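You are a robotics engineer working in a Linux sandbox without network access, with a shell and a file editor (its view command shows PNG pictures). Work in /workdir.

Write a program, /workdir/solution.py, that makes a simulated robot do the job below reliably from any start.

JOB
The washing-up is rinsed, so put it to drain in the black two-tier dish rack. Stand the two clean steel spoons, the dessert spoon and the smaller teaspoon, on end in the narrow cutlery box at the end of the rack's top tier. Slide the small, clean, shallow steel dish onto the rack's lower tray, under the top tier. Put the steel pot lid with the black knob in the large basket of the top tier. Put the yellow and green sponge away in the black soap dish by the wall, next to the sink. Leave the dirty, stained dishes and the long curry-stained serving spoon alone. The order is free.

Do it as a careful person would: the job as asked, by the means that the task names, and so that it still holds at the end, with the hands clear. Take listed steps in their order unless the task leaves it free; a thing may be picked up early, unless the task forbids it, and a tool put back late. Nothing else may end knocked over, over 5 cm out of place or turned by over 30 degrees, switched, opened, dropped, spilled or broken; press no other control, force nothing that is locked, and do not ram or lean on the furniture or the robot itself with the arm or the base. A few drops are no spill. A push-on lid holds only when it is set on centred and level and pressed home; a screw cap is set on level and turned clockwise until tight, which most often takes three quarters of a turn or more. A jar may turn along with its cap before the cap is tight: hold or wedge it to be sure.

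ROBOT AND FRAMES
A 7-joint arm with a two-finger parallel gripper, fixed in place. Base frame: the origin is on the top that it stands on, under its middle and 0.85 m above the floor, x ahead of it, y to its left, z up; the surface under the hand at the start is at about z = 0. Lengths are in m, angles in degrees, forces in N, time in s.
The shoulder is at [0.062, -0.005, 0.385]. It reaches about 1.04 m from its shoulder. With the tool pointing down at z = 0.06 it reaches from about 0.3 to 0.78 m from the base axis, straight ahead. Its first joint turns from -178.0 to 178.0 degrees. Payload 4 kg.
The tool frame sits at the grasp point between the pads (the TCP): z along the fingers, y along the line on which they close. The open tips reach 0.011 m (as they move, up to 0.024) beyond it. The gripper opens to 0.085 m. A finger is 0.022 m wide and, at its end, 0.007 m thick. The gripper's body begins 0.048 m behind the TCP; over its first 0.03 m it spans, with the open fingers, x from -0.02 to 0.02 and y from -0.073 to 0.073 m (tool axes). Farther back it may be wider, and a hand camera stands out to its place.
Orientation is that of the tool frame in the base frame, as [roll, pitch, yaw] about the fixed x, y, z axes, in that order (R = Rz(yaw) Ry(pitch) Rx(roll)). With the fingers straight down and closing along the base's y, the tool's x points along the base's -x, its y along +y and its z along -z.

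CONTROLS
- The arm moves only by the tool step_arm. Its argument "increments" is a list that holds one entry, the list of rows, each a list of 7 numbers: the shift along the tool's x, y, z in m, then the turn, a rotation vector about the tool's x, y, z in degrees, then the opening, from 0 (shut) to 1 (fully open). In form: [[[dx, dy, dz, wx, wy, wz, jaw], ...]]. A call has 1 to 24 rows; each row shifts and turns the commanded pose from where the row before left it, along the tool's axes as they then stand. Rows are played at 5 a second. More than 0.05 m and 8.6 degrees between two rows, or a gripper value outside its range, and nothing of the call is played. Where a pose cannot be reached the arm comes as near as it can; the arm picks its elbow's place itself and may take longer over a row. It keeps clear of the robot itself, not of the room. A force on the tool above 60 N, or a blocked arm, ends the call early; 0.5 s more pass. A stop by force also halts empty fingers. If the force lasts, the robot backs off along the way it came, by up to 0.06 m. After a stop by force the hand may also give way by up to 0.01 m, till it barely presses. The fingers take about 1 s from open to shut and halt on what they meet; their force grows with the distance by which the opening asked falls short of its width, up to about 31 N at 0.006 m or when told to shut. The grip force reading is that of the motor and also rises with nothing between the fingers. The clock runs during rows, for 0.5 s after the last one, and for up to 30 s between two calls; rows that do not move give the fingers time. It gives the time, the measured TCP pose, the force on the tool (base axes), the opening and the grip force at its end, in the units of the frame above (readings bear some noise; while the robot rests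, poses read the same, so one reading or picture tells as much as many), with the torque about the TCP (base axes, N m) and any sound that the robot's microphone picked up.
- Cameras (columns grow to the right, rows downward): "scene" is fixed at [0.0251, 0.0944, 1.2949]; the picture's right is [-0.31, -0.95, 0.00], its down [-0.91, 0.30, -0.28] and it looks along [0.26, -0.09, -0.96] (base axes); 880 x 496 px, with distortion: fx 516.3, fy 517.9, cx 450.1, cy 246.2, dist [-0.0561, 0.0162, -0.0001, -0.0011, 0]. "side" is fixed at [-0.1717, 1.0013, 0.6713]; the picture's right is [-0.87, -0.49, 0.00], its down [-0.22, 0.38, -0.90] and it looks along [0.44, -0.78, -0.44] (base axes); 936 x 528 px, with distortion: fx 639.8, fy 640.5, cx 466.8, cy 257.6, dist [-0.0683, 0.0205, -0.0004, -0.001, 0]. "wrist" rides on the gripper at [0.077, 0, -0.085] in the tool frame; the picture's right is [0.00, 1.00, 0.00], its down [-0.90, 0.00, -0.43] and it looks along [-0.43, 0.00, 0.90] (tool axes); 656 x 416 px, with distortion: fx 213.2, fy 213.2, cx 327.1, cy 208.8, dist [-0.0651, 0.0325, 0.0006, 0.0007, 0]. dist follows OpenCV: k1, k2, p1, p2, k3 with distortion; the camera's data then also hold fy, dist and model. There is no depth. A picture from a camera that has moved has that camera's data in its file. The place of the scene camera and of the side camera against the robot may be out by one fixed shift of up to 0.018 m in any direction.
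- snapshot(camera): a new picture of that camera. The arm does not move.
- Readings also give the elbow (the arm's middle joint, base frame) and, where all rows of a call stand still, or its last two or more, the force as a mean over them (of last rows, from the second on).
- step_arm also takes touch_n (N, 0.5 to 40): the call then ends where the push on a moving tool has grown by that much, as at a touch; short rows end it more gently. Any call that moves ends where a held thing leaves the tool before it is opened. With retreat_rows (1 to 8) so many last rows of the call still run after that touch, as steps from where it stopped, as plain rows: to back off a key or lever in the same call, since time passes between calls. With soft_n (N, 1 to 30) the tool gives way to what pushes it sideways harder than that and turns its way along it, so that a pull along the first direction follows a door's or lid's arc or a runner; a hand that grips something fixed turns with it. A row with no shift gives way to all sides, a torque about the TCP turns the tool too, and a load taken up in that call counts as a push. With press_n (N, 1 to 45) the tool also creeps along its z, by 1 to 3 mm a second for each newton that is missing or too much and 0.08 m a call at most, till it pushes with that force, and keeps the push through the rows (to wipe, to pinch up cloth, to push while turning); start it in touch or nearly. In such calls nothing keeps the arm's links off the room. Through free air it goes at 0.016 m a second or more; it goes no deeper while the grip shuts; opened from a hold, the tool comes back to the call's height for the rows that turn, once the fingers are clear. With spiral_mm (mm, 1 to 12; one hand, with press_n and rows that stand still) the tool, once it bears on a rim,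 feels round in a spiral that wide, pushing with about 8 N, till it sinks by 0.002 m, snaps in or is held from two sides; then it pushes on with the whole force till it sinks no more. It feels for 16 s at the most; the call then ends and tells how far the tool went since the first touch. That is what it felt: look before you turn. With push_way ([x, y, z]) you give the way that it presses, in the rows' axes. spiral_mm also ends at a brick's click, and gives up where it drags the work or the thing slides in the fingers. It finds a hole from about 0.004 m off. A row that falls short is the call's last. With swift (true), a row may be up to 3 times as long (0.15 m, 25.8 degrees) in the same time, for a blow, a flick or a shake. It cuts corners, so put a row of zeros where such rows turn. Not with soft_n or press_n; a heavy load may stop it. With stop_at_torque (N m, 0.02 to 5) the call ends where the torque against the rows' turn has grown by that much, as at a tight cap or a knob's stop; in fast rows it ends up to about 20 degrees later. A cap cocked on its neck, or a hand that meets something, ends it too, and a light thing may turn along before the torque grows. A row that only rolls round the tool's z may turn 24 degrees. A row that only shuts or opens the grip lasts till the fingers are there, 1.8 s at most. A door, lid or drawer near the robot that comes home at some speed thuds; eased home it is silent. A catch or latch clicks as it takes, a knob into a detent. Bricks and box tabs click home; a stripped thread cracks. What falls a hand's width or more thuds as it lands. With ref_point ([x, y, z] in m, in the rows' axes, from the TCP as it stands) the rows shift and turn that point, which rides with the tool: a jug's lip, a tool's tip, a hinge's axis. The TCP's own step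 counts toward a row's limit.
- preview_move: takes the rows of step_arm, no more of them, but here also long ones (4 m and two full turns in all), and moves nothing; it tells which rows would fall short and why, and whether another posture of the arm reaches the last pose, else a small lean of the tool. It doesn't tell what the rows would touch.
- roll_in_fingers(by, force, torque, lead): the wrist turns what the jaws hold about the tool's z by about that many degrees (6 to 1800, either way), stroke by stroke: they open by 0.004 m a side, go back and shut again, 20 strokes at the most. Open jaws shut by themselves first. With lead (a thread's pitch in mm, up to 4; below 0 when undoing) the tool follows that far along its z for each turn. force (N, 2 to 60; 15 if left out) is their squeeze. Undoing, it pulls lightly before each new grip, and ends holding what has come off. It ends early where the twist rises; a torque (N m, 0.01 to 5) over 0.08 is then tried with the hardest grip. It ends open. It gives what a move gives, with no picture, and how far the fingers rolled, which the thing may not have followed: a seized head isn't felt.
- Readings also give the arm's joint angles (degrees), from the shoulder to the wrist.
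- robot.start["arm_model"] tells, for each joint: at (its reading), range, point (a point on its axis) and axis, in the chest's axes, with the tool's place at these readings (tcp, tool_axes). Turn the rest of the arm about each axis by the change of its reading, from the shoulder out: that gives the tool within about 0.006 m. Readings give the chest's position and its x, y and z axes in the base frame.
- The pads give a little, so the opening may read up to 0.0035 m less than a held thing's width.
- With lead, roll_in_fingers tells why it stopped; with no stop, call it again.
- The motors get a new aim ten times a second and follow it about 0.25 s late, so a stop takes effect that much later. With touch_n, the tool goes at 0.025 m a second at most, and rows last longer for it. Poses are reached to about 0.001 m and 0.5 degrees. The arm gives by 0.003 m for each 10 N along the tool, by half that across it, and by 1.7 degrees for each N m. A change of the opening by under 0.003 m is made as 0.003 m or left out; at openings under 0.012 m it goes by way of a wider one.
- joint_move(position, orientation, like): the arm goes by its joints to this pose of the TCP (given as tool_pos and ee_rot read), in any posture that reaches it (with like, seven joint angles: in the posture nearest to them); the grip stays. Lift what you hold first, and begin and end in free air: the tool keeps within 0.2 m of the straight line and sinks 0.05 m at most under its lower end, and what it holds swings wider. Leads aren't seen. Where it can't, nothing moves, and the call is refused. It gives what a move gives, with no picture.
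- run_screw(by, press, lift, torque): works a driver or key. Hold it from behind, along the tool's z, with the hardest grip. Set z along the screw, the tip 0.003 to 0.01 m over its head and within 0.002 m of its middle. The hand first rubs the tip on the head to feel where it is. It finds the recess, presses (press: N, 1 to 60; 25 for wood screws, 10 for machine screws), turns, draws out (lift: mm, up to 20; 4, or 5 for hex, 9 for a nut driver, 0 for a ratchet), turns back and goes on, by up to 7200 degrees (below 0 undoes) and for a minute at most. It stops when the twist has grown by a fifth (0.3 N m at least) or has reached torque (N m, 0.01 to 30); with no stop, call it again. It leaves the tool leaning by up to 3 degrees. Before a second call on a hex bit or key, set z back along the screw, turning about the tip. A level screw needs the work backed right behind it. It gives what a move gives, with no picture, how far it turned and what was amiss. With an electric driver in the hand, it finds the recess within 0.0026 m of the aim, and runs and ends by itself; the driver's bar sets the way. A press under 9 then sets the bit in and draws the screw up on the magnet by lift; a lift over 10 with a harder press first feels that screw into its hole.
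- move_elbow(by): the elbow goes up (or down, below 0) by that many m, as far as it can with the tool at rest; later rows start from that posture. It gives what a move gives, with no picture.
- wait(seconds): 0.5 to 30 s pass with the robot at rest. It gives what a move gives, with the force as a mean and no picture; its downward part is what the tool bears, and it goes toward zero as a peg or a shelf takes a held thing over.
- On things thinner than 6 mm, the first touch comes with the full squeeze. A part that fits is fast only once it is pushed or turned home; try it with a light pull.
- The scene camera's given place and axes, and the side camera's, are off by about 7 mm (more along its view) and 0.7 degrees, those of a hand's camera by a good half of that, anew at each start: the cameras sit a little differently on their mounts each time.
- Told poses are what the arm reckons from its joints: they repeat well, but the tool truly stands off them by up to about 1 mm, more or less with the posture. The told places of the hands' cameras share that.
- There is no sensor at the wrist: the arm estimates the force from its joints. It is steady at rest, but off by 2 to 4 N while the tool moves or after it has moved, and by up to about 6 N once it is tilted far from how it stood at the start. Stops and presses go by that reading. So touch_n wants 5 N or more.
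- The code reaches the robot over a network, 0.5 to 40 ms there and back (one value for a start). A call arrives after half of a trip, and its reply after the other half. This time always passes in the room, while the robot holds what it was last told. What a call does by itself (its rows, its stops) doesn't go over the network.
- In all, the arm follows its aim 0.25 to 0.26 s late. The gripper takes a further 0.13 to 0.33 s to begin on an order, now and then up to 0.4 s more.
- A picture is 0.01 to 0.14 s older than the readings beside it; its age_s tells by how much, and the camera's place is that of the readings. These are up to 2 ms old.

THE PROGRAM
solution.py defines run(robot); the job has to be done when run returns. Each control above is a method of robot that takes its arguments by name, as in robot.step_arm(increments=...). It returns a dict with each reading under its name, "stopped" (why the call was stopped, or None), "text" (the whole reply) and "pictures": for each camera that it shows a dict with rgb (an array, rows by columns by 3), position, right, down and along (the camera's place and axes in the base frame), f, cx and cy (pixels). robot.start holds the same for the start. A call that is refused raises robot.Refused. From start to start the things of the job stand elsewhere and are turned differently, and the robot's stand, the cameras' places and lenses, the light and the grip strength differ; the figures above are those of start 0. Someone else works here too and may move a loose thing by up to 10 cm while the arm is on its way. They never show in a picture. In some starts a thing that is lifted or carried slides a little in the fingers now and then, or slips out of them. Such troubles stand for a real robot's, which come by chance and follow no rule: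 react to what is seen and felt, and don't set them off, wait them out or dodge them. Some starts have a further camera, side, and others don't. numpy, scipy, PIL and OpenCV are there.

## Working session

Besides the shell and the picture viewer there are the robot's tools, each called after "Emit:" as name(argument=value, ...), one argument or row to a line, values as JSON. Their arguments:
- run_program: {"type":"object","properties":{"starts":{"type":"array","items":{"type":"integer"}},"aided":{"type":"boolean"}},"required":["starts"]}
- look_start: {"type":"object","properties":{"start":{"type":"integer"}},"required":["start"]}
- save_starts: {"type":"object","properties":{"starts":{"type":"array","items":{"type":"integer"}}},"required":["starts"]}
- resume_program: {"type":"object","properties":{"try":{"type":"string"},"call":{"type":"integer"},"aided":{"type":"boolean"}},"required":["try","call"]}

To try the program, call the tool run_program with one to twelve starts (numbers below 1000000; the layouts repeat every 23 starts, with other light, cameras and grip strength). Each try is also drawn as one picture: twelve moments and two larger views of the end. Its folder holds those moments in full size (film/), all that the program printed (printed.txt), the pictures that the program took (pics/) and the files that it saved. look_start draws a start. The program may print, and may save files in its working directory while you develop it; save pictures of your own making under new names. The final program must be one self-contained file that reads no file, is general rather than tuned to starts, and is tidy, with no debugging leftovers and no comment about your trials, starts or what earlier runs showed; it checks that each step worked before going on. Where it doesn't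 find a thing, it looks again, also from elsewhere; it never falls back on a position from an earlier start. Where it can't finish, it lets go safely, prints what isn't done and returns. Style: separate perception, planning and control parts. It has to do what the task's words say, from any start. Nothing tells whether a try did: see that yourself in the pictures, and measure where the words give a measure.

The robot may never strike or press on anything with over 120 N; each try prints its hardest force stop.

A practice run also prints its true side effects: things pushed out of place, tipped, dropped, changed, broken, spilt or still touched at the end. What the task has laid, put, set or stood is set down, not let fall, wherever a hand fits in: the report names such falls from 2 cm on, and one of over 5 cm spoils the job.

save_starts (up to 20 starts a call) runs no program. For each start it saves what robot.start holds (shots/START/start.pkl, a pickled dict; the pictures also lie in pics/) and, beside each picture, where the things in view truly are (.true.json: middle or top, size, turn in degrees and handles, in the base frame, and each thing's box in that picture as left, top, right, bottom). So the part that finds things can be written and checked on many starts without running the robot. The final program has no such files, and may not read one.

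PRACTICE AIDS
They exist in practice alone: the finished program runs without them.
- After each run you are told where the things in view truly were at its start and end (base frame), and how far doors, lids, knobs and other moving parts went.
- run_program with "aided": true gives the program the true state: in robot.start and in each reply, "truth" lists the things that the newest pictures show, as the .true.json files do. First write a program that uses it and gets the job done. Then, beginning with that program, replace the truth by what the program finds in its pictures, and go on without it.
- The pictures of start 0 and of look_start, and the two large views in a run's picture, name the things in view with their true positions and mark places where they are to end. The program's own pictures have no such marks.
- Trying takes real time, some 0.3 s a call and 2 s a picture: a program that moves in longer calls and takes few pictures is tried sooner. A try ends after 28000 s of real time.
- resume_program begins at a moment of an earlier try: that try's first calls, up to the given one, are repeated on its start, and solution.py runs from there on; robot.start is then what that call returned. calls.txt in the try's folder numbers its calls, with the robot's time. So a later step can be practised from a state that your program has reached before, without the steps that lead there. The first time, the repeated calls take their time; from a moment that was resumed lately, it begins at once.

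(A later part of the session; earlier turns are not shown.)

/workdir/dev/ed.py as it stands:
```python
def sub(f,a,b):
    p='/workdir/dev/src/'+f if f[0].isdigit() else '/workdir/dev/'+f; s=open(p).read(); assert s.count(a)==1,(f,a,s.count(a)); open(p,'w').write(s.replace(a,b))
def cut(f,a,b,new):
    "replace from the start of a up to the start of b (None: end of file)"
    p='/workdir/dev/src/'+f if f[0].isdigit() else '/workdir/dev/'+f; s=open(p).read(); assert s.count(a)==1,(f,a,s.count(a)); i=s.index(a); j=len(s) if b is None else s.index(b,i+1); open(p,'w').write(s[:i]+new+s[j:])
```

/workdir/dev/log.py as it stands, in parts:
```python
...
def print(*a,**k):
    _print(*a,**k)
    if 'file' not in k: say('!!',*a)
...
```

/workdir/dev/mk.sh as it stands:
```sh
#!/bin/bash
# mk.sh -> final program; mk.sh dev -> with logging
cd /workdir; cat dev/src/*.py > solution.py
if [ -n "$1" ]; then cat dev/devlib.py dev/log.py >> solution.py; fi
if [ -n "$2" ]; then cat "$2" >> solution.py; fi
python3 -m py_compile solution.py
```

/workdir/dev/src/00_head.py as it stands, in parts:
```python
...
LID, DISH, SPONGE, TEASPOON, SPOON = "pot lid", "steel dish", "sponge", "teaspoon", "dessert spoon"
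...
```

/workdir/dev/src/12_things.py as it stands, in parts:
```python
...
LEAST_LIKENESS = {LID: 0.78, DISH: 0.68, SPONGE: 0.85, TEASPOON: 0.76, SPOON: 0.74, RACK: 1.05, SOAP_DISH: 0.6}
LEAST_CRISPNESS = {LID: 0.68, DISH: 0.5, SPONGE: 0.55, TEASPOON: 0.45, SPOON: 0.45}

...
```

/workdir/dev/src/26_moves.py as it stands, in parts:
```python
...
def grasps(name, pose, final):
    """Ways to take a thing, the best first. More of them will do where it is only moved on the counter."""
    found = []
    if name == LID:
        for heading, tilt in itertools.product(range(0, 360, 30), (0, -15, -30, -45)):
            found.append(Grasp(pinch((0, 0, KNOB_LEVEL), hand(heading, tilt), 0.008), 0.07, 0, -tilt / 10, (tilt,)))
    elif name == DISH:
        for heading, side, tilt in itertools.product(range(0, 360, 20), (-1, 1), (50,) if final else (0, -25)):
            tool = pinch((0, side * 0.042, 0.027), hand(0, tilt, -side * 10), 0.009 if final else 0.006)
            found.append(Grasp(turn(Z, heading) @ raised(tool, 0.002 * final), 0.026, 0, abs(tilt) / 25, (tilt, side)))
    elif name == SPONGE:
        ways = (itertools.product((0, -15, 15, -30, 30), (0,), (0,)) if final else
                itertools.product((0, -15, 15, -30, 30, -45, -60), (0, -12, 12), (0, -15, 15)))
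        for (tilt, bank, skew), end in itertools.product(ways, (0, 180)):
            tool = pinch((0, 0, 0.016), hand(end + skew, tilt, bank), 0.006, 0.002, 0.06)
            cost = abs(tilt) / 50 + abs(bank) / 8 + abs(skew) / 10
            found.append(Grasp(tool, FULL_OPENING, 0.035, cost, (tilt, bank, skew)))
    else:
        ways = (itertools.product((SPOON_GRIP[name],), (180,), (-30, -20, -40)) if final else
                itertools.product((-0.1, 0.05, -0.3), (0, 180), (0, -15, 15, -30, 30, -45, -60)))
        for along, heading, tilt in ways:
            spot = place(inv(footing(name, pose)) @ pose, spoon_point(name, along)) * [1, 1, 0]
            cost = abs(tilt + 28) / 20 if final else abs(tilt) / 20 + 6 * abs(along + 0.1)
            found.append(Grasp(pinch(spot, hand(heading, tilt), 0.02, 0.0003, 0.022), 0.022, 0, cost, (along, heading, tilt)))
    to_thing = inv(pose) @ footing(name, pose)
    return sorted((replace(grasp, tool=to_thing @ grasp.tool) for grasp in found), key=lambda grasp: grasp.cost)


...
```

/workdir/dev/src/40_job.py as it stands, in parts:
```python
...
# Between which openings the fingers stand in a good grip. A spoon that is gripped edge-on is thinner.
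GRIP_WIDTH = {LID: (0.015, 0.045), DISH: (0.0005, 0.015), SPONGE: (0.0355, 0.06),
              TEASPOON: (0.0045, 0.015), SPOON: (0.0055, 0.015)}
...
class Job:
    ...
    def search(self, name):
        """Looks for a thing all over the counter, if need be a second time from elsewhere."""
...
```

Emit:
run_program(
  starts=[13,14,15,16,17,19],
  aided=true,
)

```text
start 13: the program ran to its end; ended at 531 s after 220 calls; force stops 0; side effects: none; picture: runs/030_start13/film.png
truly, at the start (base frame, m): spoon middle [0.424, 0.286, 0.009], turned 100.0 degrees; dish rack cutlery box top [0.597, -0.011, 0.179], turned 180.0 degrees; teaspoon middle [0.489, 0.595, 0.007], turned -179.0 degrees; steel chutney dish middle [0.231, 0.495, 0.015], turned 18.0 degrees; dish rack lower tray top [0.597, -0.188, 0.033], turned 180.0 degrees; pot lid middle [0.675, 0.301, 0.028], turned 101.0 degrees; dish rack top basket top [0.597, -0.236, 0.179], turned 180.0 degrees; sponge middle [0.701, 0.568, 0.016]; black soap dish top [0.055, -0.334, 0.004], turned 180.0 degrees; sink wall socket switch middle [0.276, -0.44, 0.31], turned to -7.0 degrees (shut -7.0, open 7.0); dish rack middle [0.597, -0.188, 0.138], turned 180.0 degrees; hand grater middle [0.11, -0.442, 0.47], turned 180.0 degrees
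truly, at the end (base frame, m): spoon middle [0.56, 0.035, 0.271], turned -88.0 degrees; dish rack cutlery box top [0.597, -0.011, 0.179], turned 180.0 degrees; teaspoon middle [0.505, 0.033, 0.247], turned -95.0 degrees; steel chutney dish middle [0.528, -0.156, 0.048], turned -56.0 degrees; dish rack lower tray top [0.597, -0.188, 0.033], turned 180.0 degrees; pot lid middle [0.596, -0.235, 0.25], turned 102.0 degrees; dish rack top basket top [0.597, -0.236, 0.179], turned 180.0 degrees; sponge middle [0.084, -0.333, 0.032]; black soap dish top [0.055, -0.334, 0.004], turned 180.0 degrees
truly, parts that move: sink wall socket switch turns from -7 (shut) to 7 (open) degrees: -7 at the start, -7 to -7 on the way, -7 at the end; left tap handle turns from 0 (shut) to 90 (open) degrees: 0 at the start, 0 to 0 on the way, 0 at the end
Trouble with the sponge: it is not in the hand.
Everything is put away.

start 14: the program ran to its end; ended at 685 s after 263 calls; force stops 0; side effects: none; picture: runs/030_start14/film.png
truly, at the start (base frame, m): spoon middle [0.434, 0.286, 0.009], turned -81.0 degrees; dish rack cutlery box top [0.603, -0.011, 0.179], turned 180.0 degrees; teaspoon middle [0.504, 0.449, 0.007], turned 172.0 degrees; steel chutney dish middle [0.323, 0.453, 0.015], turned -110.0 degrees; dish rack lower tray top [0.603, -0.188, 0.033], turned 180.0 degrees; pot lid middle [0.631, 0.237, 0.028], turned 77.0 degrees; dish rack top basket top [0.603, -0.236, 0.179], turned 180.0 degrees; sponge middle [0.748, 0.526, 0.016]; black soap dish top [0.055, -0.334, 0.004], turned 180.0 degrees; dish rack middle [0.603, -0.188, 0.138], turned 180.0 degrees; sink wall socket switch middle [0.276, -0.44, 0.31], turned to -7.0 degrees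 (shut -7.0, open 7.0)
truly, at the end (base frame, m): spoon middle [0.568, 0.035, 0.27], turned -91.0 degrees; dish rack cutlery box top [0.603, -0.011, 0.179], turned 180.0 degrees; teaspoon middle [0.506, 0.034, 0.247], turned -85.0 degrees; steel chutney dish middle [0.538, -0.157, 0.048], turned -157.0 degrees; dish rack lower tray top [0.603, -0.188, 0.033], turned 180.0 degrees; pot lid middle [0.603, -0.237, 0.25], turned 77.0 degrees; dish rack top basket top [0.603, -0.236, 0.179], turned 180.0 degrees; sponge middle [0.084, -0.333, 0.032]; black soap dish top [0.055, -0.334, 0.004], turned 180.0 degrees
truly, parts that move: sink wall socket switch turns from -7 (shut) to 7 (open) degrees: -7 at the start, -7 to -7 on the way, -7 at the end; left tap handle turns from 0 (shut) to 90 (open) degrees: 0 at the start, 0 to 0 on the way, 0 at the end
Trouble with the sponge: it is not seen where it should be.
Trouble with the dessert spoon: it is not in the hand.
Everything is put away.

start 15: the program ran to its end; ended at 537 s after 229 calls; force stops 0; side effects: none; picture: runs/030_start15/film.png
truly, at the start (base frame, m): spoon middle [0.215, 0.207, 0.009], turned 91.0 degrees; dish rack cutlery box top [0.547, -0.011, 0.179], turned 180.0 degrees; teaspoon middle [0.421, 0.482, 0.007], turned -97.0 degrees; steel chutney dish middle [0.221, 0.433, 0.015], turned -102.0 degrees; dish rack lower tray top [0.547, -0.188, 0.033], turned 180.0 degrees; pot lid middle [0.6, 0.233, 0.028], turned 154.0 degrees; dish rack top basket top [0.547, -0.236, 0.179], turned 180.0 degrees; sponge middle [0.537, 0.556, 0.016]; black soap dish top [0.005, -0.334, 0.004], turned 180.0 degrees
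truly, at the end (base frame, m): spoon middle [0.51, 0.035, 0.271], turned -89.0 degrees; dish rack cutlery box top [0.547, -0.011, 0.179], turned 180.0 degrees; teaspoon middle [0.45, 0.032, 0.246], turned -90.0 degrees; steel chutney dish middle [0.479, -0.16, 0.048], turned 166.0 degrees; dish rack lower tray top [0.547, -0.188, 0.033], turned 180.0 degrees; pot lid middle [0.547, -0.238, 0.25], turned 154.0 degrees; dish rack top basket top [0.547, -0.236, 0.179], turned 180.0 degrees; sponge middle [0.034, -0.333, 0.032]; black soap dish top [0.005, -0.334, 0.004], turned 180.0 degrees
truly, parts that move: sink wall socket switch turns from -7 (shut) to 7 (open) degrees: -7 at the start, -7 to -7 on the way, -7 at the end; left tap handle turns from 0 (shut) to 90 (open) degrees: 0 at the start, 0 to 0 on the way, 0 at the end
Trouble with the dessert spoon: it is not seen where it should be.
Everything is put away.

start 16: the program ran to its end; ended at 633 s after 249 calls; force stops 0; side effects: none; picture: runs/030_start16/film.png
truly, at the start (base frame, m): spoon middle [0.413, 0.213, 0.009], turned -74.0 degrees; dish rack cutlery box top [0.593, -0.011, 0.179], turned 180.0 degrees; teaspoon middle [0.398, 0.498, 0.007], turned 41.0 degrees; steel chutney dish middle [0.256, 0.274, 0.015], turned -25.0 degrees; dish rack lower tray top [0.593, -0.188, 0.033], turned 180.0 degrees; pot lid middle [0.641, 0.237, 0.028], turned -108.0 degrees; dish rack top basket top [0.593, -0.236, 0.179], turned 180.0 degrees; sponge middle [0.561, 0.515, 0.016]; black soap dish top [0.005, -0.334, 0.004], turned 180.0 degrees; dish rack middle [0.593, -0.188, 0.138], turned 180.0 degrees; sink wall socket switch middle [0.226, -0.44, 0.31],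 turned to -7.0 degrees (shut -7.0, open 7.0); drying mat middle [0.539, -0.183, 0.002], turned 180.0 degrees
truly, at the end (base frame, m): spoon middle [0.557, 0.035, 0.271], turned -91.0 degrees; dish rack cutlery box top [0.593, -0.011, 0.179], turned 180.0 degrees; teaspoon middle [0.497, 0.033, 0.247], turned -89.0 degrees; steel chutney dish middle [0.527, -0.157, 0.048], turned 83.0 degrees; dish rack lower tray top [0.593, -0.188, 0.033], turned 180.0 degrees; pot lid middle [0.593, -0.237, 0.25], turned -111.0 degrees; dish rack top basket top [0.593, -0.236, 0.179], turned 180.0 degrees; sponge middle [0.034, -0.332, 0.032]; black soap dish top [0.005, -0.334, 0.004], turned 180.0 degrees
truly, parts that move: sink wall socket switch turns from -7 (shut) to 7 (open) degrees: -7 at the start, -7 to -7 on the way, -7 at the end; left tap handle turns from 0 (shut) to 90 (open) degrees: 0 at the start, 0 to 0 on the way, 0 at the end
Trouble with the pot lid: it is not in the hand.
Trouble with the dessert spoon: it is not in the hand.
Everything is put away.

start 17: the program ran to its end; ended at 565 s after 229 calls; force stops 0; side effects: none; picture: runs/030_start17/film.png
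truly, at the start (base frame, m): spoon middle [0.366, 0.323, 0.009], turned -159.0 degrees; dish rack cutlery box top [0.648, 0.038, 0.179], turned 180.0 degrees; teaspoon middle [0.48, 0.515, 0.007], turned -176.0 degrees; steel chutney dish middle [0.185, 0.572, 0.015], turned 162.0 degrees; dish rack lower tray top [0.648, -0.138, 0.033], turned 180.0 degrees; pot lid middle [0.688, 0.276, 0.028], turned -6.0 degrees; dish rack top basket top [0.648, -0.186, 0.179], turned 180.0 degrees; sponge middle [0.566, 0.605, 0.016]; black soap dish top [0.055, -0.284, 0.004], turned 180.0 degrees
truly, at the end (base frame, m): spoon middle [0.608, 0.085, 0.27], turned -81.0 degrees; dish rack cutlery box top [0.648, 0.038, 0.179], turned 180.0 degrees; teaspoon middle [0.552, 0.083, 0.246], turned -86.0 degrees; steel chutney dish middle [0.583, -0.107, 0.048], turned 97.0 degrees; dish rack lower tray top [0.648, -0.138, 0.033], turned 180.0 degrees; pot lid middle [0.649, -0.187, 0.25], turned -8.0 degrees; dish rack top basket top [0.648, -0.186, 0.179], turned 180.0 degrees; sponge middle [0.083, -0.284, 0.032]; black soap dish top [0.055, -0.284, 0.004], turned 180.0 degrees
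truly, parts that move: sink wall socket switch turns from -7 (shut) to 7 (open) degrees: -7 at the start, -7 to -7 on the way, -7 at the end; left tap handle turns from 0 (shut) to 90 (open) degrees: 0 at the start, 0 to 0 on the way, 0 at the end
Trouble with the teaspoon: it is not in the hand.
Everything is put away.

start 19: the program ran to its end; ended at 498 s after 189 calls; force stops 0; side effects: none; picture: runs/030_start19/film.png
truly, at the start (base frame, m): spoon middle [0.365, 0.319, 0.009], turned -168.0 degrees; dish rack cutlery box top [0.584, 0.039, 0.179], turned 180.0 degrees; teaspoon middle [0.415, 0.418, 0.007], turned -6.0 degrees; steel chutney dish middle [0.177, 0.363, 0.015], turned 139.0 degrees; dish rack lower tray top [0.584, -0.138, 0.033], turned 180.0 degrees; pot lid middle [0.66, 0.371, 0.028], turned -4.0 degrees; dish rack top basket top [0.584, -0.186, 0.179], turned 180.0 degrees; sponge middle [0.551, 0.556, 0.016]; black soap dish top [0.055, -0.284, 0.004], turned 180.0 degrees; canister middle [0.65, 0.43, 0.773], turned -97.0 degrees
truly, at the end (base frame, m): spoon middle [0.549, 0.085, 0.271], turned -87.0 degrees; dish rack cutlery box top [0.584, 0.039, 0.179], turned 180.0 degrees; teaspoon middle [0.49, 0.083, 0.246], turned -94.0 degrees; steel chutney dish middle [0.518, -0.14, 0.048], turned -73.0 degrees; dish rack lower tray top [0.584, -0.138, 0.033], turned 180.0 degrees; pot lid middle [0.584, -0.187, 0.25], turned -3.0 degrees; dish rack top basket top [0.584, -0.186, 0.179], turned 180.0 degrees; sponge middle [0.085, -0.286, 0.032]; black soap dish top [0.055, -0.284, 0.004], turned 180.0 degrees
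truly, parts that move: sink wall socket switch turns from -7 (shut) to 7 (open) degrees: -7 at the start, -7 to -7 on the way, -7 at the end; left tap handle turns from 0 (shut) to 90 (open) degrees: 0 at the start, 0 to 0 on the way, 0 at the end
Trouble with the sponge: it is not seen where it should be.
Everything is put away.
```

```bash
cd /workdir; python3 dev/rep.py 030
```

```text
== 030_start13 [531] end cpu 72 pics 58
   [230] backed out [0.6981 0.5658 0.1 ] true [0.698, 0.552, 0.016] yaw None tilt None
   placed: pot lid T0.95 t0; steel dish T0.71 t0; sponge T0.9 tNone; dessert spoon T1.03 t107; teaspoon T0.61 t107; stages 3
== 030_start14 [685] end cpu 137 pics 68
   [278] lies_at sponge #32 False 0.54 true [0.331, 0.439, 0.016] yaw None tilt None
   [280] backed out [0.3323 0.4378 0.0924] true [0.331, 0.439, 0.016] yaw None tilt None
   [280] !! sponge: it is not seen where it should be.
   [353] find teaspoon 3 #40 NOT FOUND lik [0.84] true [0.504, 0.449, 0.007] yaw 172.0 tilt 0
   [471] backed out [0.3295 0.3977 0.0966] true [0.352, 0.487, 0.009] yaw 87.0 tilt 0
   [488] find teaspoon 3 #49 NOT FOUND lik [0.82] true [0.504, 0.449, 0.007] yaw 172.0 tilt 0
   placed: pot lid T0.96 t0; steel dish T0.63 t0; sponge T0.89 tNone; dessert spoon T1.05 t109; teaspoon T0.76 t106; stages 3
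== 030_start15 [537] end cpu 84 pics 61
   [274] lies_at dessert spoon #33 False 0.02 true [0.159, 0.244, 0.009] yaw 91.0 tilt 14
   [276] backed out [0.2142 0.1937 0.0967] true [0.159, 0.244, 0.009] yaw 91.0 tilt 14
   [276] !! dessert spoon: it is not seen where it should be.
   [288] find dessert spoon 3 #37 [0.157 0.245] 94 up 0.0,1.0 lik [1.05] err [-1.8 0.8] 2.7 tilt 14
   placed: pot lid T0.92 t0; steel dish T0.79 t0; sponge T0.95 tNone; dessert spoon T1.03 t107; teaspoon T0.69 t109; stages 3
== 030_start16 [633] end cpu 141 pics 64
   [102] stop: row 5: LEFT  [0.6408, 0.2378, 0.1261] [-0.7, 0.9, 0.0] w 0.0
   [108] backed out [0.64 0.238 0.1276] true [0.641, 0.237, 0.028] yaw -111.0 tilt 0
   [419] stop: row 5: LEFT  [0.379, 0.336, 0.0963] [0.7, 2.3, 0.8] w 0.0
   [421] backed out [0.379 0.3361 0.0962] true [0.387, 0.351, 0.009] yaw 60.0 tilt 14
   [436] find teaspoon 3 #48 NOT FOUND lik [0.9, 0.87] true [0.398, 0.498, 0.007] yaw 41.0 tilt 0
   placed: pot lid T0.96 t0; steel dish T0.62 t0; sponge T0.89 tNone; dessert spoon T1.02 t106; teaspoon T0.6 t107; stages 2
== 030_start17 [565] end cpu 80 pics 62
   [473] stop: row 5: LEFT  [0.4002, 0.3852, 0.0965] [-0.3, 0.8, -0.4] w 0.0
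   [474] backed out [0.4002 0.3852 0.0965] true [0.399, 0.438, 0.007] yaw 91.0 tilt 0
   placed: pot lid T0.93 t0; steel dish T0.74 t0; sponge T0.87 tNone; dessert spoon T0.72 t108; teaspoon T0.7 t108; stages 2
== 030_start19 [498] end cpu 95 pics 50
   [215] lies_at sponge #26 False 0.51 true [0.551, 0.556, 0.016] yaw None tilt None
   [215] !! sponge: it is not seen where it should be.
   placed: pot lid T0.92 t0; steel dish T0.77 t0; sponge T0.98 tNone; dessert spoon T1.01 t108; teaspoon T0.65 t109; stages 1
```

View /workdir/runs/030_start17/film.png

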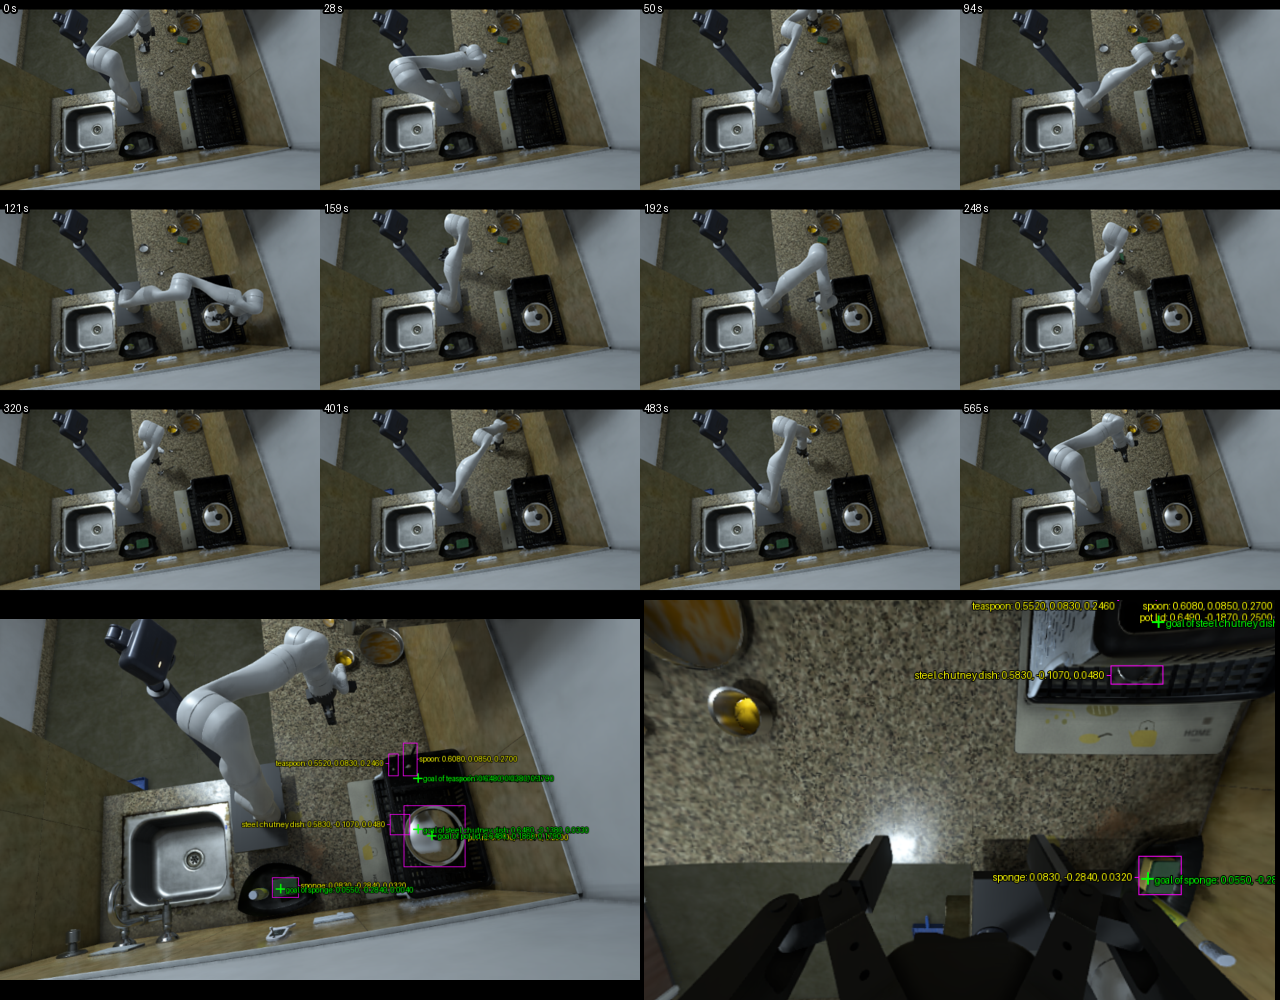

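```bash
cd /workdir; grep -n -B8 -A3 "sponge: it is not in the hand" runs/030_start13/log.txt | cut -c1-190; grep -h "lies_at" runs/02[6-9]_*/log.txt runs/030_*/log.txt | python3 -c "
import sys,re,collections
d=collections.defaultdict(list)
for l in sys.stdin:
    m=re.search(r'lies_at (.*) #\d+ (\w+) (\S+) ',l); d[m[1],m[2]].append(float(m[3]))
for k in sorted(d): v=sorted(d[k]); print(k,len(v),v[:14] if k[1]=='True' else v)
"
```

```text
29-[188]   down steel dish true [0.528, -0.156, 0.048] yaw -56.0 tilt 0
30-[190]   lies_at steel dish #22 True 0.71 true [0.528, -0.156, 0.048] yaw -56.0 tilt 0
31-[190]   in_place steel dish #22 True 0.71 want [ 0.529 -0.157  0.036] true [0.528, -0.156, 0.048] yaw -56.0 tilt 0
32-[205]   find sponge 3 #26 [0.7   0.569] 90 up 0.0,1.0 lik [1.24, 1.24] err [-1.3  1.1]
33-[205] PLAN sponge STAGE (30, -12, 0) head 97 -> -128 berth [0.33 0.44] 19 p [  35.   80.   -0.   28.  -24.   48. -109.] cpu 38
34-[220]   lies_at sponge #26 True 0.73 true [0.701, 0.568, 0.016] yaw None tilt None
35-[223]   lies_at sponge #27 True 0.83 true [0.701, 0.568, 0.016] yaw None tilt None
36-[230]   backed out [0.6981 0.5658 0.1   ] true [0.698, 0.552, 0.016] yaw None tilt None
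37:[230] !! Trouble with the sponge: it is not in the hand.
38-[239]   find sponge 3 #31 [0.697 0.554] 89 up 0.0,1.0 lik [1.29] err [-1.3  2.2]
39-[239] PLAN sponge STAGE (-45, 0, 0) head -91 -> -45 berth [0.33 0.44] 19 p [ 27.  86.  -0.  24. -48.  57.  85.] cpu 44
40-[251]   lies_at sponge #31 True 0.83 true [0.698, 0.552, 0.016] yaw None tilt None
('dessert spoon', 'False') 1 [0.02]
('dessert spoon', 'True') 66 [0.47, 0.48, 0.51, 0.53, 0.53, 0.55, 0.56, 0.57, 0.61, 0.61, 0.61, 0.62, 0.62, 0.62]
('pot lid', 'True') 56 [0.74, 0.77, 0.78, 0.8, 0.82, 0.82, 0.84, 0.84, 0.85, 0.85, 0.87, 0.88, 0.89, 0.89]
('sponge', 'False') 4 [0.48, 0.5, 0.51, 0.54]
('sponge', 'True') 68 [0.56, 0.6, 0.61, 0.61, 0.61, 0.63, 0.63, 0.63, 0.64, 0.64, 0.64, 0.64, 0.65, 0.65]
('steel dish', 'False') 3 [0.46, 0.46, 0.47]
('steel dish', 'True') 36 [0.5, 0.5, 0.52, 0.54, 0.54, 0.55, 0.61, 0.62, 0.62, 0.63, 0.64, 0.65, 0.65, 0.66]
('teaspoon', 'False') 2 [0.06, 0.07]
('teaspoon', 'True') 99 [0.45, 0.52, 0.53, 0.54, 0.55, 0.57, 0.58, 0.59, 0.59, 0.6, 0.6, 0.6, 0.6, 0.6]
```

```bash
cd /workdir; grep -h "sponge w" runs/02[5-9]_*/log.txt runs/030_*/log.txt | sed -E 's/.*(lifted|above) sponge w (\S+).*/\2/' | sort | uniq -c | tr '\n' ' '; echo; ls runs/030_start13; awk '$0 ~ /22[0-9]\.[0-9]|230\.[0-9]/' runs/030_start13/calls.txt | cut -c1-260; grep -h "lies_at \(sponge\|steel\).*False" runs/02[6-9]_*/log.txt runs/030_*/log.txt
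```

```text
      2 0.0359       2 0.0363       2 0.0364       5 0.0365       6 0.0367       2 0.0368       9 0.0369       4 0.037       2 0.0371      12 0.0372       4 0.0376       2 0.0384       2 0.0392       1 [103]   dragged sponge want [0.582  0.5251] true [0.582, 0.523, 0.016] yaw None tilt None       1 [105]   dragged sponge want [0.5376 0.5257] true [0.538, 0.526, 0.016] yaw None tilt None 
calls.txt
film
film.png
log.txt
pics
printed.txt
shots.pkl
solution.py
89 223.2 s step_arm
90 223.2 s snapshot
91 225.5 s step_arm
92 227.7 s step_arm
93 229.7 s step_arm
[180]   lies_at steel dish #22 False 0.47 true [0.477, -0.159, 0.048] yaw -126.0 tilt 0
[196]   lies_at steel dish #22 False 0.46 true [0.528, -0.137, 0.048] yaw -41.0 tilt 0
[198]   lies_at steel dish #22 False 0.46 true [0.527, -0.139, 0.048] yaw 84.0 tilt 0
[236]   lies_at sponge #27 False 0.48 true [0.576, 0.51, 0.016] yaw None tilt None
[139]   lies_at sponge #20 False 0.5 true [0.538, 0.526, 0.016] yaw None tilt None
[278]   lies_at sponge #32 False 0.54 true [0.331, 0.439, 0.016] yaw None tilt None
[215]   lies_at sponge #26 False 0.51 true [0.551, 0.556, 0.016] yaw None tilt None
```

```bash
cd /workdir/dev; python3 - <<'E'
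from ed import *
sub('26_moves.py','FULL_OPENING, 0.035, cost','FULL_OPENING, 0.032, cost')
sub('40_job.py','SPONGE: (0.0355, 0.06)','SPONGE: (0.0325, 0.06)')
sub('12_things.py','DISH: 0.5, SPONGE: 0.55','DISH: 0.5, SPONGE: 0.45')
E
./mk.sh dev
```

```text
(no output)
```

Emit:
run_program(
  starts=[20,21,22,46,47,48,49,50],
  aided=true,
)

```text
start 20: the program ran to its end; ended at 450 s after 192 calls; force stops 0; side effects: none; picture: runs/031_start20/film.png
truly, at the start (base frame, m): spoon middle [0.429, 0.372, 0.009], turned 79.0 degrees; dish rack cutlery box top [0.593, 0.039, 0.179], turned 180.0 degrees; teaspoon middle [0.45, 0.604, 0.007], turned -132.0 degrees; steel chutney dish middle [0.283, 0.313, 0.015], turned -136.0 degrees; dish rack lower tray top [0.593, -0.138, 0.033], turned 180.0 degrees; pot lid middle [0.632, 0.387, 0.028], turned 5.0 degrees; dish rack top basket top [0.593, -0.186, 0.179], turned 180.0 degrees; sponge middle [0.65, 0.604, 0.016]; black soap dish top [0.055, -0.284, 0.004], turned 180.0 degrees
truly, at the end (base frame, m): spoon middle [0.556, 0.085, 0.271], turned -90.0 degrees; dish rack cutlery box top [0.593, 0.038, 0.179], turned 180.0 degrees; teaspoon middle [0.494, 0.083, 0.247], turned -85.0 degrees; steel chutney dish middle [0.526, -0.138, 0.048], turned -47.0 degrees; dish rack lower tray top [0.593, -0.138, 0.033], turned 180.0 degrees; pot lid middle [0.594, -0.186, 0.25], turned 4.0 degrees; dish rack top basket top [0.593, -0.186, 0.179], turned 180.0 degrees; sponge middle [0.082, -0.283, 0.032]; black soap dish top [0.055, -0.284, 0.004], turned 180.0 degrees
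truly, parts that move: sink wall socket switch turns from -7 (shut) to 7 (open) degrees: -7 at the start, -7 to -7 on the way, -7 at the end; left tap handle turns from 0 (shut) to 90 (open) degrees: 0 at the start, 0 to 0 on the way, 0 at the end
Everything is put away.

start 21: the program ran to its end; ended at 1185 s after 473 calls; force stops 0; side effects: none; picture: runs/031_start21/film.png
truly, at the start (base frame, m): spoon middle [0.441, 0.277, 0.009], turned 79.0 degrees; dish rack cutlery box top [0.61, 0.039, 0.179], turned 180.0 degrees; teaspoon middle [0.435, 0.537, 0.007], turned 6.0 degrees; steel chutney dish middle [0.287, 0.281, 0.015], turned 58.0 degrees; dish rack lower tray top [0.61, -0.138, 0.033], turned 180.0 degrees; pot lid middle [0.646, 0.333, 0.028], turned 99.0 degrees; dish rack top basket top [0.61, -0.186, 0.179], turned 180.0 degrees; sponge middle [0.632, 0.543, 0.016]; black soap dish top [0.055, -0.284, 0.004], turned 180.0 degrees
truly, at the end (base frame, m): spoon middle [0.574, 0.085, 0.27], turned -90.0 degrees; dish rack cutlery box top [0.61, 0.038, 0.179], turned 180.0 degrees; teaspoon middle [0.514, 0.08, 0.245], turned -91.0 degrees; steel chutney dish middle [0.543, -0.139, 0.048], turned -13.0 degrees; dish rack lower tray top [0.61, -0.138, 0.033], turned 180.0 degrees; pot lid middle [0.612, -0.188, 0.25], turned 86.0 degrees; dish rack top basket top [0.61, -0.186, 0.179], turned 180.0 degrees; sponge middle [0.398, 0.44, 0.016]; black soap dish top [0.055, -0.284, 0.004], turned 180.0 degrees
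truly, parts that move: sink wall socket switch turns from -7 (shut) to 7 (open) degrees: -7 at the start, -7 to -7 on the way, -7 at the end; left tap handle turns from 0 (shut) to 90 (open) degrees: 0 at the start, 0 to 0 on the way, 0 at the end
Trouble with the sponge: the arm did not take the planned posture.
Trouble with the sponge: the arm did not take the planned posture.
Trouble with the sponge: the arm did not take the planned posture.
Trouble with the sponge: the arm did not take the planned posture.
Trouble with the sponge: the arm did not take the planned posture.
Trouble with the sponge: the arm did not take the planned posture.
Trouble with the sponge: the arm did not take the planned posture.
Trouble with the sponge: the arm did not take the planned posture.
Trouble with the sponge: the arm did not take the planned posture.
Trouble with the sponge: the arm did not take the planned posture.
Trouble with the sponge: the arm did not take the planned posture.
Trouble with the sponge: the arm did not take the planned posture.
Trouble with the sponge: the arm did not take the planned posture.
Trouble with the sponge: the arm did not take the planned posture.
Trouble with the sponge: the arm did not take the planned posture.
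Trouble with the teaspoon: it is not seen where it should be.
Trouble with the teaspoon: it is not in the hand.
Trouble with the sponge: the arm did not take the planned posture.
Trouble with the sponge: the arm did not take the planned posture.
Trouble with the sponge: the arm did not take the planned posture.
Trouble with the sponge: the arm did not take the planned posture.
Trouble with the sponge: the arm did not take the planned posture.
Trouble with the sponge: the arm did not take the planned posture.
Trouble with the sponge: the arm did not take the planned posture.
Trouble with the sponge: the arm did not take the planned posture.
Trouble with the sponge: the arm did not take the planned posture.
Trouble with the sponge: the arm did not take the planned posture.
Trouble with the sponge: the arm did not take the planned posture.
Trouble with the sponge: the arm did not take the planned posture.
Trouble with the sponge: the arm did not take the planned posture.
Trouble with the sponge: the arm did not take the planned posture.
Trouble with the sponge: the arm did not take the planned posture.
Trouble with the sponge: the arm did not take the planned posture.
Not done: the sponge, because the arm did not take the planned posture.

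start 22: the program ran to its end; ended at 586 s after 226 calls; force stops 0; side effects: none; picture: runs/031_start22/film.png
truly, at the start (base frame, m): spoon middle [0.307, 0.248, 0.009], turned -32.0 degrees; dish rack cutlery box top [0.591, 0.039, 0.179], turned 180.0 degrees; teaspoon middle [0.433, 0.55, 0.007], turned -90.0 degrees; steel chutney dish middle [0.194, 0.533, 0.015], turned -128.0 degrees; dish rack lower tray top [0.591, -0.138, 0.033], turned 180.0 degrees; pot lid middle [0.681, 0.291, 0.028], turned 176.0 degrees; dish rack top basket top [0.591, -0.186, 0.179], turned 180.0 degrees; sponge middle [0.535, 0.571, 0.016]; black soap dish top [0.055, -0.284, 0.004], turned 180.0 degrees
truly, at the end (base frame, m): spoon middle [0.553, 0.085, 0.27], turned -90.0 degrees; dish rack cutlery box top [0.591, 0.039, 0.179], turned 180.0 degrees; teaspoon middle [0.493, 0.083, 0.246], turned -84.0 degrees; steel chutney dish middle [0.523, -0.138, 0.048], turned 160.0 degrees; dish rack lower tray top [0.591, -0.138, 0.033], turned 180.0 degrees; pot lid middle [0.591, -0.188, 0.25], turned 175.0 degrees; dish rack top basket top [0.591, -0.186, 0.179], turned 180.0 degrees; sponge middle [0.085, -0.286, 0.032]; black soap dish top [0.055, -0.284, 0.004], turned 180.0 degrees
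truly, parts that move: sink wall socket switch turns from -7 (shut) to 7 (open) degrees: -7 at the start, -7 to -7 on the way, -7 at the end; left tap handle turns from 0 (shut) to 90 (open) degrees: 0 at the start, 0 to 0 on the way, 0 at the end
Everything is put away.

start 46: the program ran to its end; ended at 430 s after 180 calls; force stops 0; side effects: none; picture: runs/031_start46/film.png
truly, at the start (base frame, m): spoon middle [0.293, 0.274, 0.009], turned 179.0 degrees; dish rack cutlery box top [0.581, 0.039, 0.179], turned 180.0 degrees; teaspoon middle [0.446, 0.535, 0.007], turned -144.0 degrees; steel chutney dish middle [0.241, 0.405, 0.015], turned 68.0 degrees; dish rack lower tray top [0.581, -0.138, 0.033], turned 180.0 degrees; pot lid middle [0.624, 0.311, 0.028], turned 101.0 degrees; dish rack top basket top [0.581, -0.186, 0.179], turned 180.0 degrees; sponge middle [0.7, 0.509, 0.016]; black soap dish top [0.055, -0.284, 0.004], turned 180.0 degrees; dish rack middle [0.581, -0.138, 0.138], turned 180.0 degrees; sink wall socket switch middle [0.276, -0.39, 0.31], turned to -7.0 degrees (shut -7.0, open 7.0); drying mat middle [0.527, -0.133, 0.002], turned 180.0 degrees
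truly, at the end (base frame, m): spoon middle [0.546, 0.085, 0.268], turned -90.0 degrees; dish rack cutlery box top [0.581, 0.039, 0.179], turned 180.0 degrees; teaspoon middle [0.484, 0.083, 0.246], turned -85.0 degrees; steel chutney dish middle [0.514, -0.138, 0.048], turned -43.0 degrees; dish rack lower tray top [0.581, -0.138, 0.033], turned 180.0 degrees; pot lid middle [0.581, -0.186, 0.25], turned 101.0 degrees; dish rack top basket top [0.581, -0.186, 0.179], turned 180.0 degrees; sponge middle [0.084, -0.284, 0.032]; black soap dish top [0.055, -0.284, 0.004], turned 180.0 degrees
truly, parts that move: sink wall socket switch turns from -7 (shut) to 7 (open) degrees: -7 at the start, -7 to -7 on the way, -7 at the end; left tap handle turns from 0 (shut) to 90 (open) degrees: 0 at the start, 0 to 0 on the way, 0 at the end; tap spout turns from 0 (shut) to -75 (open) degrees: 0 at the start, 0 to 0 on the way, 0 at the end
Everything is put away.

start 47: the program ran to its end; ended at 548 s after 205 calls; force stops 0; side effects: none; picture: runs/031_start47/film.png
truly, at the start (base frame, m): spoon middle [0.204, 0.287, 0.009], turned -82.0 degrees; dish rack cutlery box top [0.543, -0.011, 0.179], turned 180.0 degrees; teaspoon middle [0.392, 0.43, 0.007], turned 38.0 degrees; steel chutney dish middle [0.107, 0.415, 0.015], turned 7.0 degrees; dish rack lower tray top [0.543, -0.188, 0.033], turned 180.0 degrees; pot lid middle [0.481, 0.235, 0.028], turned 98.0 degrees; dish rack top basket top [0.543, -0.236, 0.179], turned 180.0 degrees; sponge middle [0.527, 0.518, 0.016]; black soap dish top [0.005, -0.334, 0.004], turned 180.0 degrees; canister middle [0.6, 0.38, 0.773], turned -97.0 degrees; glass storage jar middle [0.58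, 0.52, 0.787], turned -90.0 degrees
truly, at the end (base frame, m): spoon middle [0.509, 0.036, 0.271], turned -91.0 degrees; dish rack cutlery box top [0.543, -0.011, 0.179], turned -180.0 degrees; teaspoon middle [0.446, 0.033, 0.246], turned -84.0 degrees; steel chutney dish middle [0.476, -0.189, 0.048], turned -126.0 degrees; dish rack lower tray top [0.543, -0.188, 0.033], turned -180.0 degrees; pot lid middle [0.543, -0.235, 0.25], turned 98.0 degrees; dish rack top basket top [0.543, -0.236, 0.179], turned -180.0 degrees; sponge middle [0.036, -0.332, 0.032]; black soap dish top [0.005, -0.334, 0.004], turned -180.0 degrees
truly, parts that move: sink wall socket switch turns from -7 (shut) to 7 (open) degrees: -7 at the start, -7 to -7 on the way, -7 at the end; left tap handle turns from 0 (shut) to 90 (open) degrees: 0 at the start, 0 to 0 on the way, 0 at the end
Everything is put away.

start 48: the program ran to its end; ended at 808 s after 346 calls; force stops 0; side effects: none; picture: runs/031_start48/film.png
truly, at the start (base frame, m): spoon middle [0.265, 0.311, 0.009], turned -170.0 degrees; dish rack cutlery box top [0.578, 0.039, 0.179], turned 180.0 degrees; teaspoon middle [0.445, 0.543, 0.007], turned -128.0 degrees; steel chutney dish middle [0.283, 0.497, 0.015], turned -37.0 degrees; dish rack lower tray top [0.578, -0.138, 0.033], turned 180.0 degrees; pot lid middle [0.682, 0.297, 0.028], turned 60.0 degrees; dish rack top basket top [0.578, -0.186, 0.179], turned 180.0 degrees; sponge middle [0.71, 0.607, 0.016]; black soap dish top [0.055, -0.284, 0.004], turned 180.0 degrees; dish rack middle [0.578, -0.138, 0.138], turned 180.0 degrees
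truly, at the end (base frame, m): spoon middle [0.542, 0.085, 0.271], turned -92.0 degrees; dish rack cutlery box top [0.578, 0.039, 0.179], turned 180.0 degrees; teaspoon middle [0.48, 0.079, 0.245], turned -89.0 degrees; steel chutney dish middle [0.512, -0.138, 0.048], turned -108.0 degrees; dish rack lower tray top [0.578, -0.138, 0.033], turned 180.0 degrees; pot lid middle [0.578, -0.187, 0.25], turned 61.0 degrees; dish rack top basket top [0.578, -0.186, 0.179], turned 180.0 degrees; sponge middle [0.084, -0.284, 0.032]; black soap dish top [0.055, -0.284, 0.004], turned 180.0 degrees
truly, parts that move: sink wall socket switch turns from -7 (shut) to 7 (open) degrees: -7 at the start, -7 to -7 on the way, -7 at the end; left tap handle turns from 0 (shut) to 90 (open) degrees: 0 at the start, 0 to 0 on the way, 0 at the end
Trouble with the pot lid: it is not in the hand.
Trouble with the teaspoon: it is not in the hand.
Trouble with the teaspoon: it is not in the hand.
Trouble with the teaspoon: it is not in the hand.
Trouble with the teaspoon: it is not in the hand.
Everything is put away.

start 49: the program ran to its end; ended at 509 s after 205 calls; force stops 0; side effects: none; picture: runs/031_start49/film.png
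truly, at the start (base frame, m): spoon middle [0.34, 0.257, 0.009], turned 115.0 degrees; dish rack cutlery box top [0.596, 0.039, 0.179], turned 180.0 degrees; teaspoon middle [0.405, 0.576, 0.007], turned -50.0 degrees; steel chutney dish middle [0.223, 0.499, 0.015], turned 28.0 degrees; dish rack lower tray top [0.596, -0.138, 0.033], turned 180.0 degrees; pot lid middle [0.557, 0.323, 0.028], turned -24.0 degrees; dish rack top basket top [0.596, -0.186, 0.179], turned 180.0 degrees; sponge middle [0.556, 0.569, 0.016]; black soap dish top [0.055, -0.284, 0.004], turned 180.0 degrees; dish rack middle [0.596, -0.138, 0.138], turned 180.0 degrees; sink wall socket switch middle [0.276, -0.39, 0.31], turned to -7.0 degrees (shut -7.0, open 7.0)
truly, at the end (base frame, m): spoon middle [0.559, 0.085, 0.27], turned -90.0 degrees; dish rack cutlery box top [0.596, 0.039, 0.179], turned 180.0 degrees; teaspoon middle [0.498, 0.081, 0.245], turned -85.0 degrees; steel chutney dish middle [0.529, -0.14, 0.048], turned -45.0 degrees; dish rack lower tray top [0.596, -0.138, 0.033], turned 180.0 degrees; pot lid middle [0.596, -0.188, 0.25], turned -24.0 degrees; dish rack top basket top [0.596, -0.186, 0.179], turned 180.0 degrees; sponge middle [0.084, -0.284, 0.032]; black soap dish top [0.055, -0.284, 0.004], turned 180.0 degrees
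truly, parts that move: sink wall socket switch turns from -7 (shut) to 7 (open) degrees: -7 at the start, -7 to -7 on the way, -7 at the end; left tap handle turns from 0 (shut) to 90 (open) degrees: 0 at the start, 0 to 0 on the way, 0 at the end
Everything is put away.

start 50: the program ran to its end; ended at 445 s after 179 calls; force stops 0; side effects: none; picture: runs/031_start50/film.png
truly, at the start (base frame, m): spoon middle [0.522, 0.418, 0.009], turned -165.0 degrees; dish rack cutlery box top [0.586, 0.039, 0.179], turned 180.0 degrees; teaspoon middle [0.488, 0.561, 0.007], turned 111.0 degrees; steel chutney dish middle [0.214, 0.362, 0.015], turned -94.0 degrees; dish rack lower tray top [0.586, -0.138, 0.033], turned 180.0 degrees; pot lid middle [0.649, 0.245, 0.028], turned -94.0 degrees; dish rack top basket top [0.586, -0.186, 0.179], turned 180.0 degrees; sponge middle [0.644, 0.574, 0.016]; black soap dish top [0.055, -0.284, 0.004], turned 180.0 degrees; sink wall socket switch middle [0.276, -0.39, 0.31], turned to -7.0 degrees (shut -7.0, open 7.0); dish rack middle [0.586, -0.138, 0.138], turned 180.0 degrees; hand grater middle [0.11, -0.392, 0.47], turned 180.0 degrees; drying mat middle [0.532, -0.133, 0.002], turned 180.0 degrees
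truly, at the end (base frame, m): spoon middle [0.549, 0.084, 0.267], turned -89.0 degrees; dish rack cutlery box top [0.586, 0.039, 0.179], turned 180.0 degrees; teaspoon middle [0.492, 0.083, 0.247], turned -95.0 degrees; steel chutney dish middle [0.52, -0.138, 0.048], turned 150.0 degrees; dish rack lower tray top [0.586, -0.138, 0.033], turned 180.0 degrees; pot lid middle [0.584, -0.187, 0.25], turned -90.0 degrees; dish rack top basket top [0.586, -0.186, 0.179], turned 180.0 degrees; sponge middle [0.082, -0.284, 0.032]; black soap dish top [0.055, -0.284, 0.004], turned 180.0 degrees
truly, parts that move: sink wall socket switch turns from -7 (shut) to 7 (open) degrees: -7 at the start, -7 to -7 on the way, -7 at the end; left tap handle turns from 0 (shut) to 90 (open) degrees: 0 at the start, 0 to 0 on the way, 0 at the end
Everything is put away.
```

```bash
cd /workdir; python3 dev/rep.py 031 | uniq -f1 | cut -c1-170; grep -n -E "PLAN sponge|posture off|planned posture" runs/031_start21/log.txt | head -24 | cut -c1-200;  grep -h "sponge w" runs/031_*/log.txt | sed -E 's/.*(lifted|above) sponge w (\S+).*/\2/' | sort | uniq -c | tr '\n' ' '
```

```text
== 031_start20 [450] end cpu 73 pics 51
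   placed: pot lid T0.91 t0; steel dish T0.77 t0; sponge T1.0 tNone; dessert spoon T1.04 t107; teaspoon T0.64 t107; stages 1
== 031_start21 [1185] end cpu 368 pics 156
   [268] !! sponge: the arm did not take the planned posture.
   [722] lies_at teaspoon #84 False 0.1 true [0.471, 0.628, 0.007] yaw 5.0 tilt 18
   [724] backed out [0.421 0.5345 0.0935] true [0.471, 0.628, 0.007] yaw 5.0 tilt 18
   [724] !! teaspoon: it is not seen where it should be.
   [735] find teaspoon 3 #88 [0.471 0.628] 2 up 0.0,1.0 lik [1.05] err [ 0.1 -0.2] -3.3 tilt 18
   [785] stop: row 7: LEFT  [0.3989, 0.5175, 0.1797] [0.1, -0.3, 0.8] w 0.0
   [787] backed out [0.3989 0.5175 0.1797] true [0.426, 0.549, 0.008] yaw 29.0 tilt 176
   [942] !! sponge: the arm did not take the planned posture.
   [1185] !! Not done: the sponge, because the arm did not take the planned posture.
   placed: pot lid T1.03 t0; steel dish T0.61 t0; dessert spoon T0.99 t108; teaspoon T0.54 t73; stages 3
== 031_start22 [586] end cpu 112 pics 58
   placed: pot lid T0.93 t0; steel dish T0.75 t0; sponge T0.93 tNone; dessert spoon T1.03 t108; teaspoon T0.62 t108; stages 3
== 031_start46 [430] end cpu 66 pics 48
   placed: pot lid T0.92 t0; steel dish T0.67 t0; sponge T0.92 tNone; dessert spoon T0.96 t113; teaspoon T0.53 t108; stages 1
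== 031_start47 [548] end cpu 128 pics 53
   placed: pot lid T0.94 t0; steel dish T0.67 t0; sponge T0.89 tNone; dessert spoon T1.07 t107; teaspoon T0.64 t108; stages 2
== 031_start48 [808] end cpu 127 pics 94
   [104] stop: row 5: LEFT  [0.6813, 0.2969, 0.1278] [-1.0, -0.9, -1.3] w 0.0223
   [109] backed out [0.6808 0.2971 0.1265] true [0.681, 0.296, 0.028] yaw 60.0 tilt 0
   [493] stop: row 5: LEFT  [0.3993, 0.3825, 0.0844] [-2.0, -0.6, -0.3] w 0.0
   [495] backed out [0.3991 0.3825 0.084 ] true [0.397, 0.436, 0.007] yaw 86.0 tilt 13
   [575] stop: row 7: LEFT  [0.4498, 0.228, 0.1956] [-0.9, -0.8, 0.0] w 0.0
   [577] backed out [0.4496 0.2282 0.1955] true [0.376, 0.208, 0.007] yaw 122.0 tilt 0
   [695] stop: row 5: LEFT  [0.4535, 0.2836, 0.1528] [-1.4, 1.5, -0.5] w 0.0
   [696] backed out [0.4534 0.2837 0.1526] true [0.486, 0.31, 0.008] yaw 29.0 tilt 176
   [741] stop: row 4: LEFT  [0.5142, 0.2757, 0.1449] [-0.2, 0.1, -0.2] w 0.0
   [743] backed out [0.5142 0.2758 0.1447] true [0.485, 0.29, 0.008] yaw 35.0 tilt 176
   placed: pot lid T0.92 t0; steel dish T0.84 t0; sponge T1.0 tNone; dessert spoon T1.06 t107; teaspoon T0.63 t73; stages 3
== 031_start49 [509] end cpu 76 pics 53
   placed: pot lid T0.91 t0; steel dish T0.79 t0; sponge T0.97 tNone; dessert spoon T1.05 t108; teaspoon T0.65 t111; stages 2
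== 031_start50 [445] end cpu 77 pics 48
   [324] find teaspoon 3 #37 NOT FOUND lik [0.79] true [0.488, 0.561, 0.007] yaw 111.0 tilt 0
   placed: pot lid T0.93 t0; steel dish T0.72 t0; sponge T0.99 tNone; dessert spoon T0.84 t115; teaspoon T0.71 t107; stages 1
1:[18]    posture off [ 8. -0.  8.  0. -0. -0.  0.] [-86.  -1.   0. 126. -15.  56.  99.]
33:[210] PLAN sponge STAGE (0, -12, 0) head 147 -> -135 berth [0.4  0.44] 19 p [ 42.  81.  -0.  19.  -3.  69. -75.] cpu 46
44:[252] PLAN sponge final (15, 0, 0) head -135 -> -180 berth [-0.526 -0.146] 5 p [ 72.  72.  52.  62. -48.  82.  20.] cpu 57
45:[268] !! Trouble with the sponge: the arm did not take the planned posture.
49:[276] PLAN sponge final (15, 0, 0) head -134 -> -180 berth [-0.526 -0.146] 5 p [ 72.  72.  52.  62. -48.  82.  21.] cpu 68
50:[291] !! Trouble with the sponge: the arm did not take the planned posture.
54:[299] PLAN sponge final (15, 0, 0) head -135 -> -180 berth [-0.526 -0.146] 5 p [ 72.  72.  52.  62. -48.  82.  21.] cpu 79
55:[313] !! Trouble with the sponge: the arm did not take the planned posture.
59:[321] PLAN sponge final (15, 0, 0) head -135 -> -180 berth [-0.526 -0.146] 5 p [ 72.  72.  52.  62. -48.  83.  20.] cpu 91
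60:[337] !! Trouble with the sponge: the arm did not take the planned posture.
64:[345] PLAN sponge final (15, 0, 0) head -135 -> -180 berth [-0.526 -0.146] 5 p [ 72.  72.  52.  62. -48.  83.  21.] cpu 103
65:[360] !! Trouble with the sponge: the arm did not take the planned posture.
69:[368] PLAN sponge final (15, 0, 0) head -135 -> -180 berth [-0.526 -0.146] 5 p [ 72.  72.  52.  62. -48.  83.  21.] cpu 114
70:[383] !! Trouble with the sponge: the arm did not take the planned posture.
74:[391] PLAN sponge final (15, 0, 0) head -135 -> -180 berth [-0.526 -0.146] 5 p [ 72.  72.  52.  62. -48.  83.  21.] cpu 126
75:[408] !! Trouble with the sponge: the arm did not take the planned posture.
79:[416] PLAN sponge final (15, 0, 0) head -135 -> -180 berth [-0.526 -0.146] 5 p [ 72.  72.  52.  62. -48.  83.  20.] cpu 138
80:[432] !! Trouble with the sponge: the arm did not take the planned posture.
84:[440] PLAN sponge final (15, 0, 0) head -135 -> -180 berth [-0.526 -0.146] 5 p [ 72.  72.  52.  62. -48.  83.  20.] cpu 150
85:[455] !! Trouble with the sponge: the arm did not take the planned posture.
89:[463] PLAN sponge final (15, 0, 0) head -135 -> -180 berth [-0.526 -0.146] 5 p [ 72.  72.  52.  62. -48.  83.  20.] cpu 161
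90:[478] !! Trouble with the sponge: the arm did not take the planned posture.
94:[486] PLAN sponge final (15, 0, 0) head -135 -> -180 berth [-0.526 -0.146] 5 p [ 72.  72.  52.  62. -48.  83.  20.] cpu 172
95:[500] !! Trouble with the sponge: the arm did not take the planned posture.
      1 0.0336       4 0.034       2 0.0343       5 0.0344       2 0.0346       2 0.0352       2 0.0356       2 0.0359 
```

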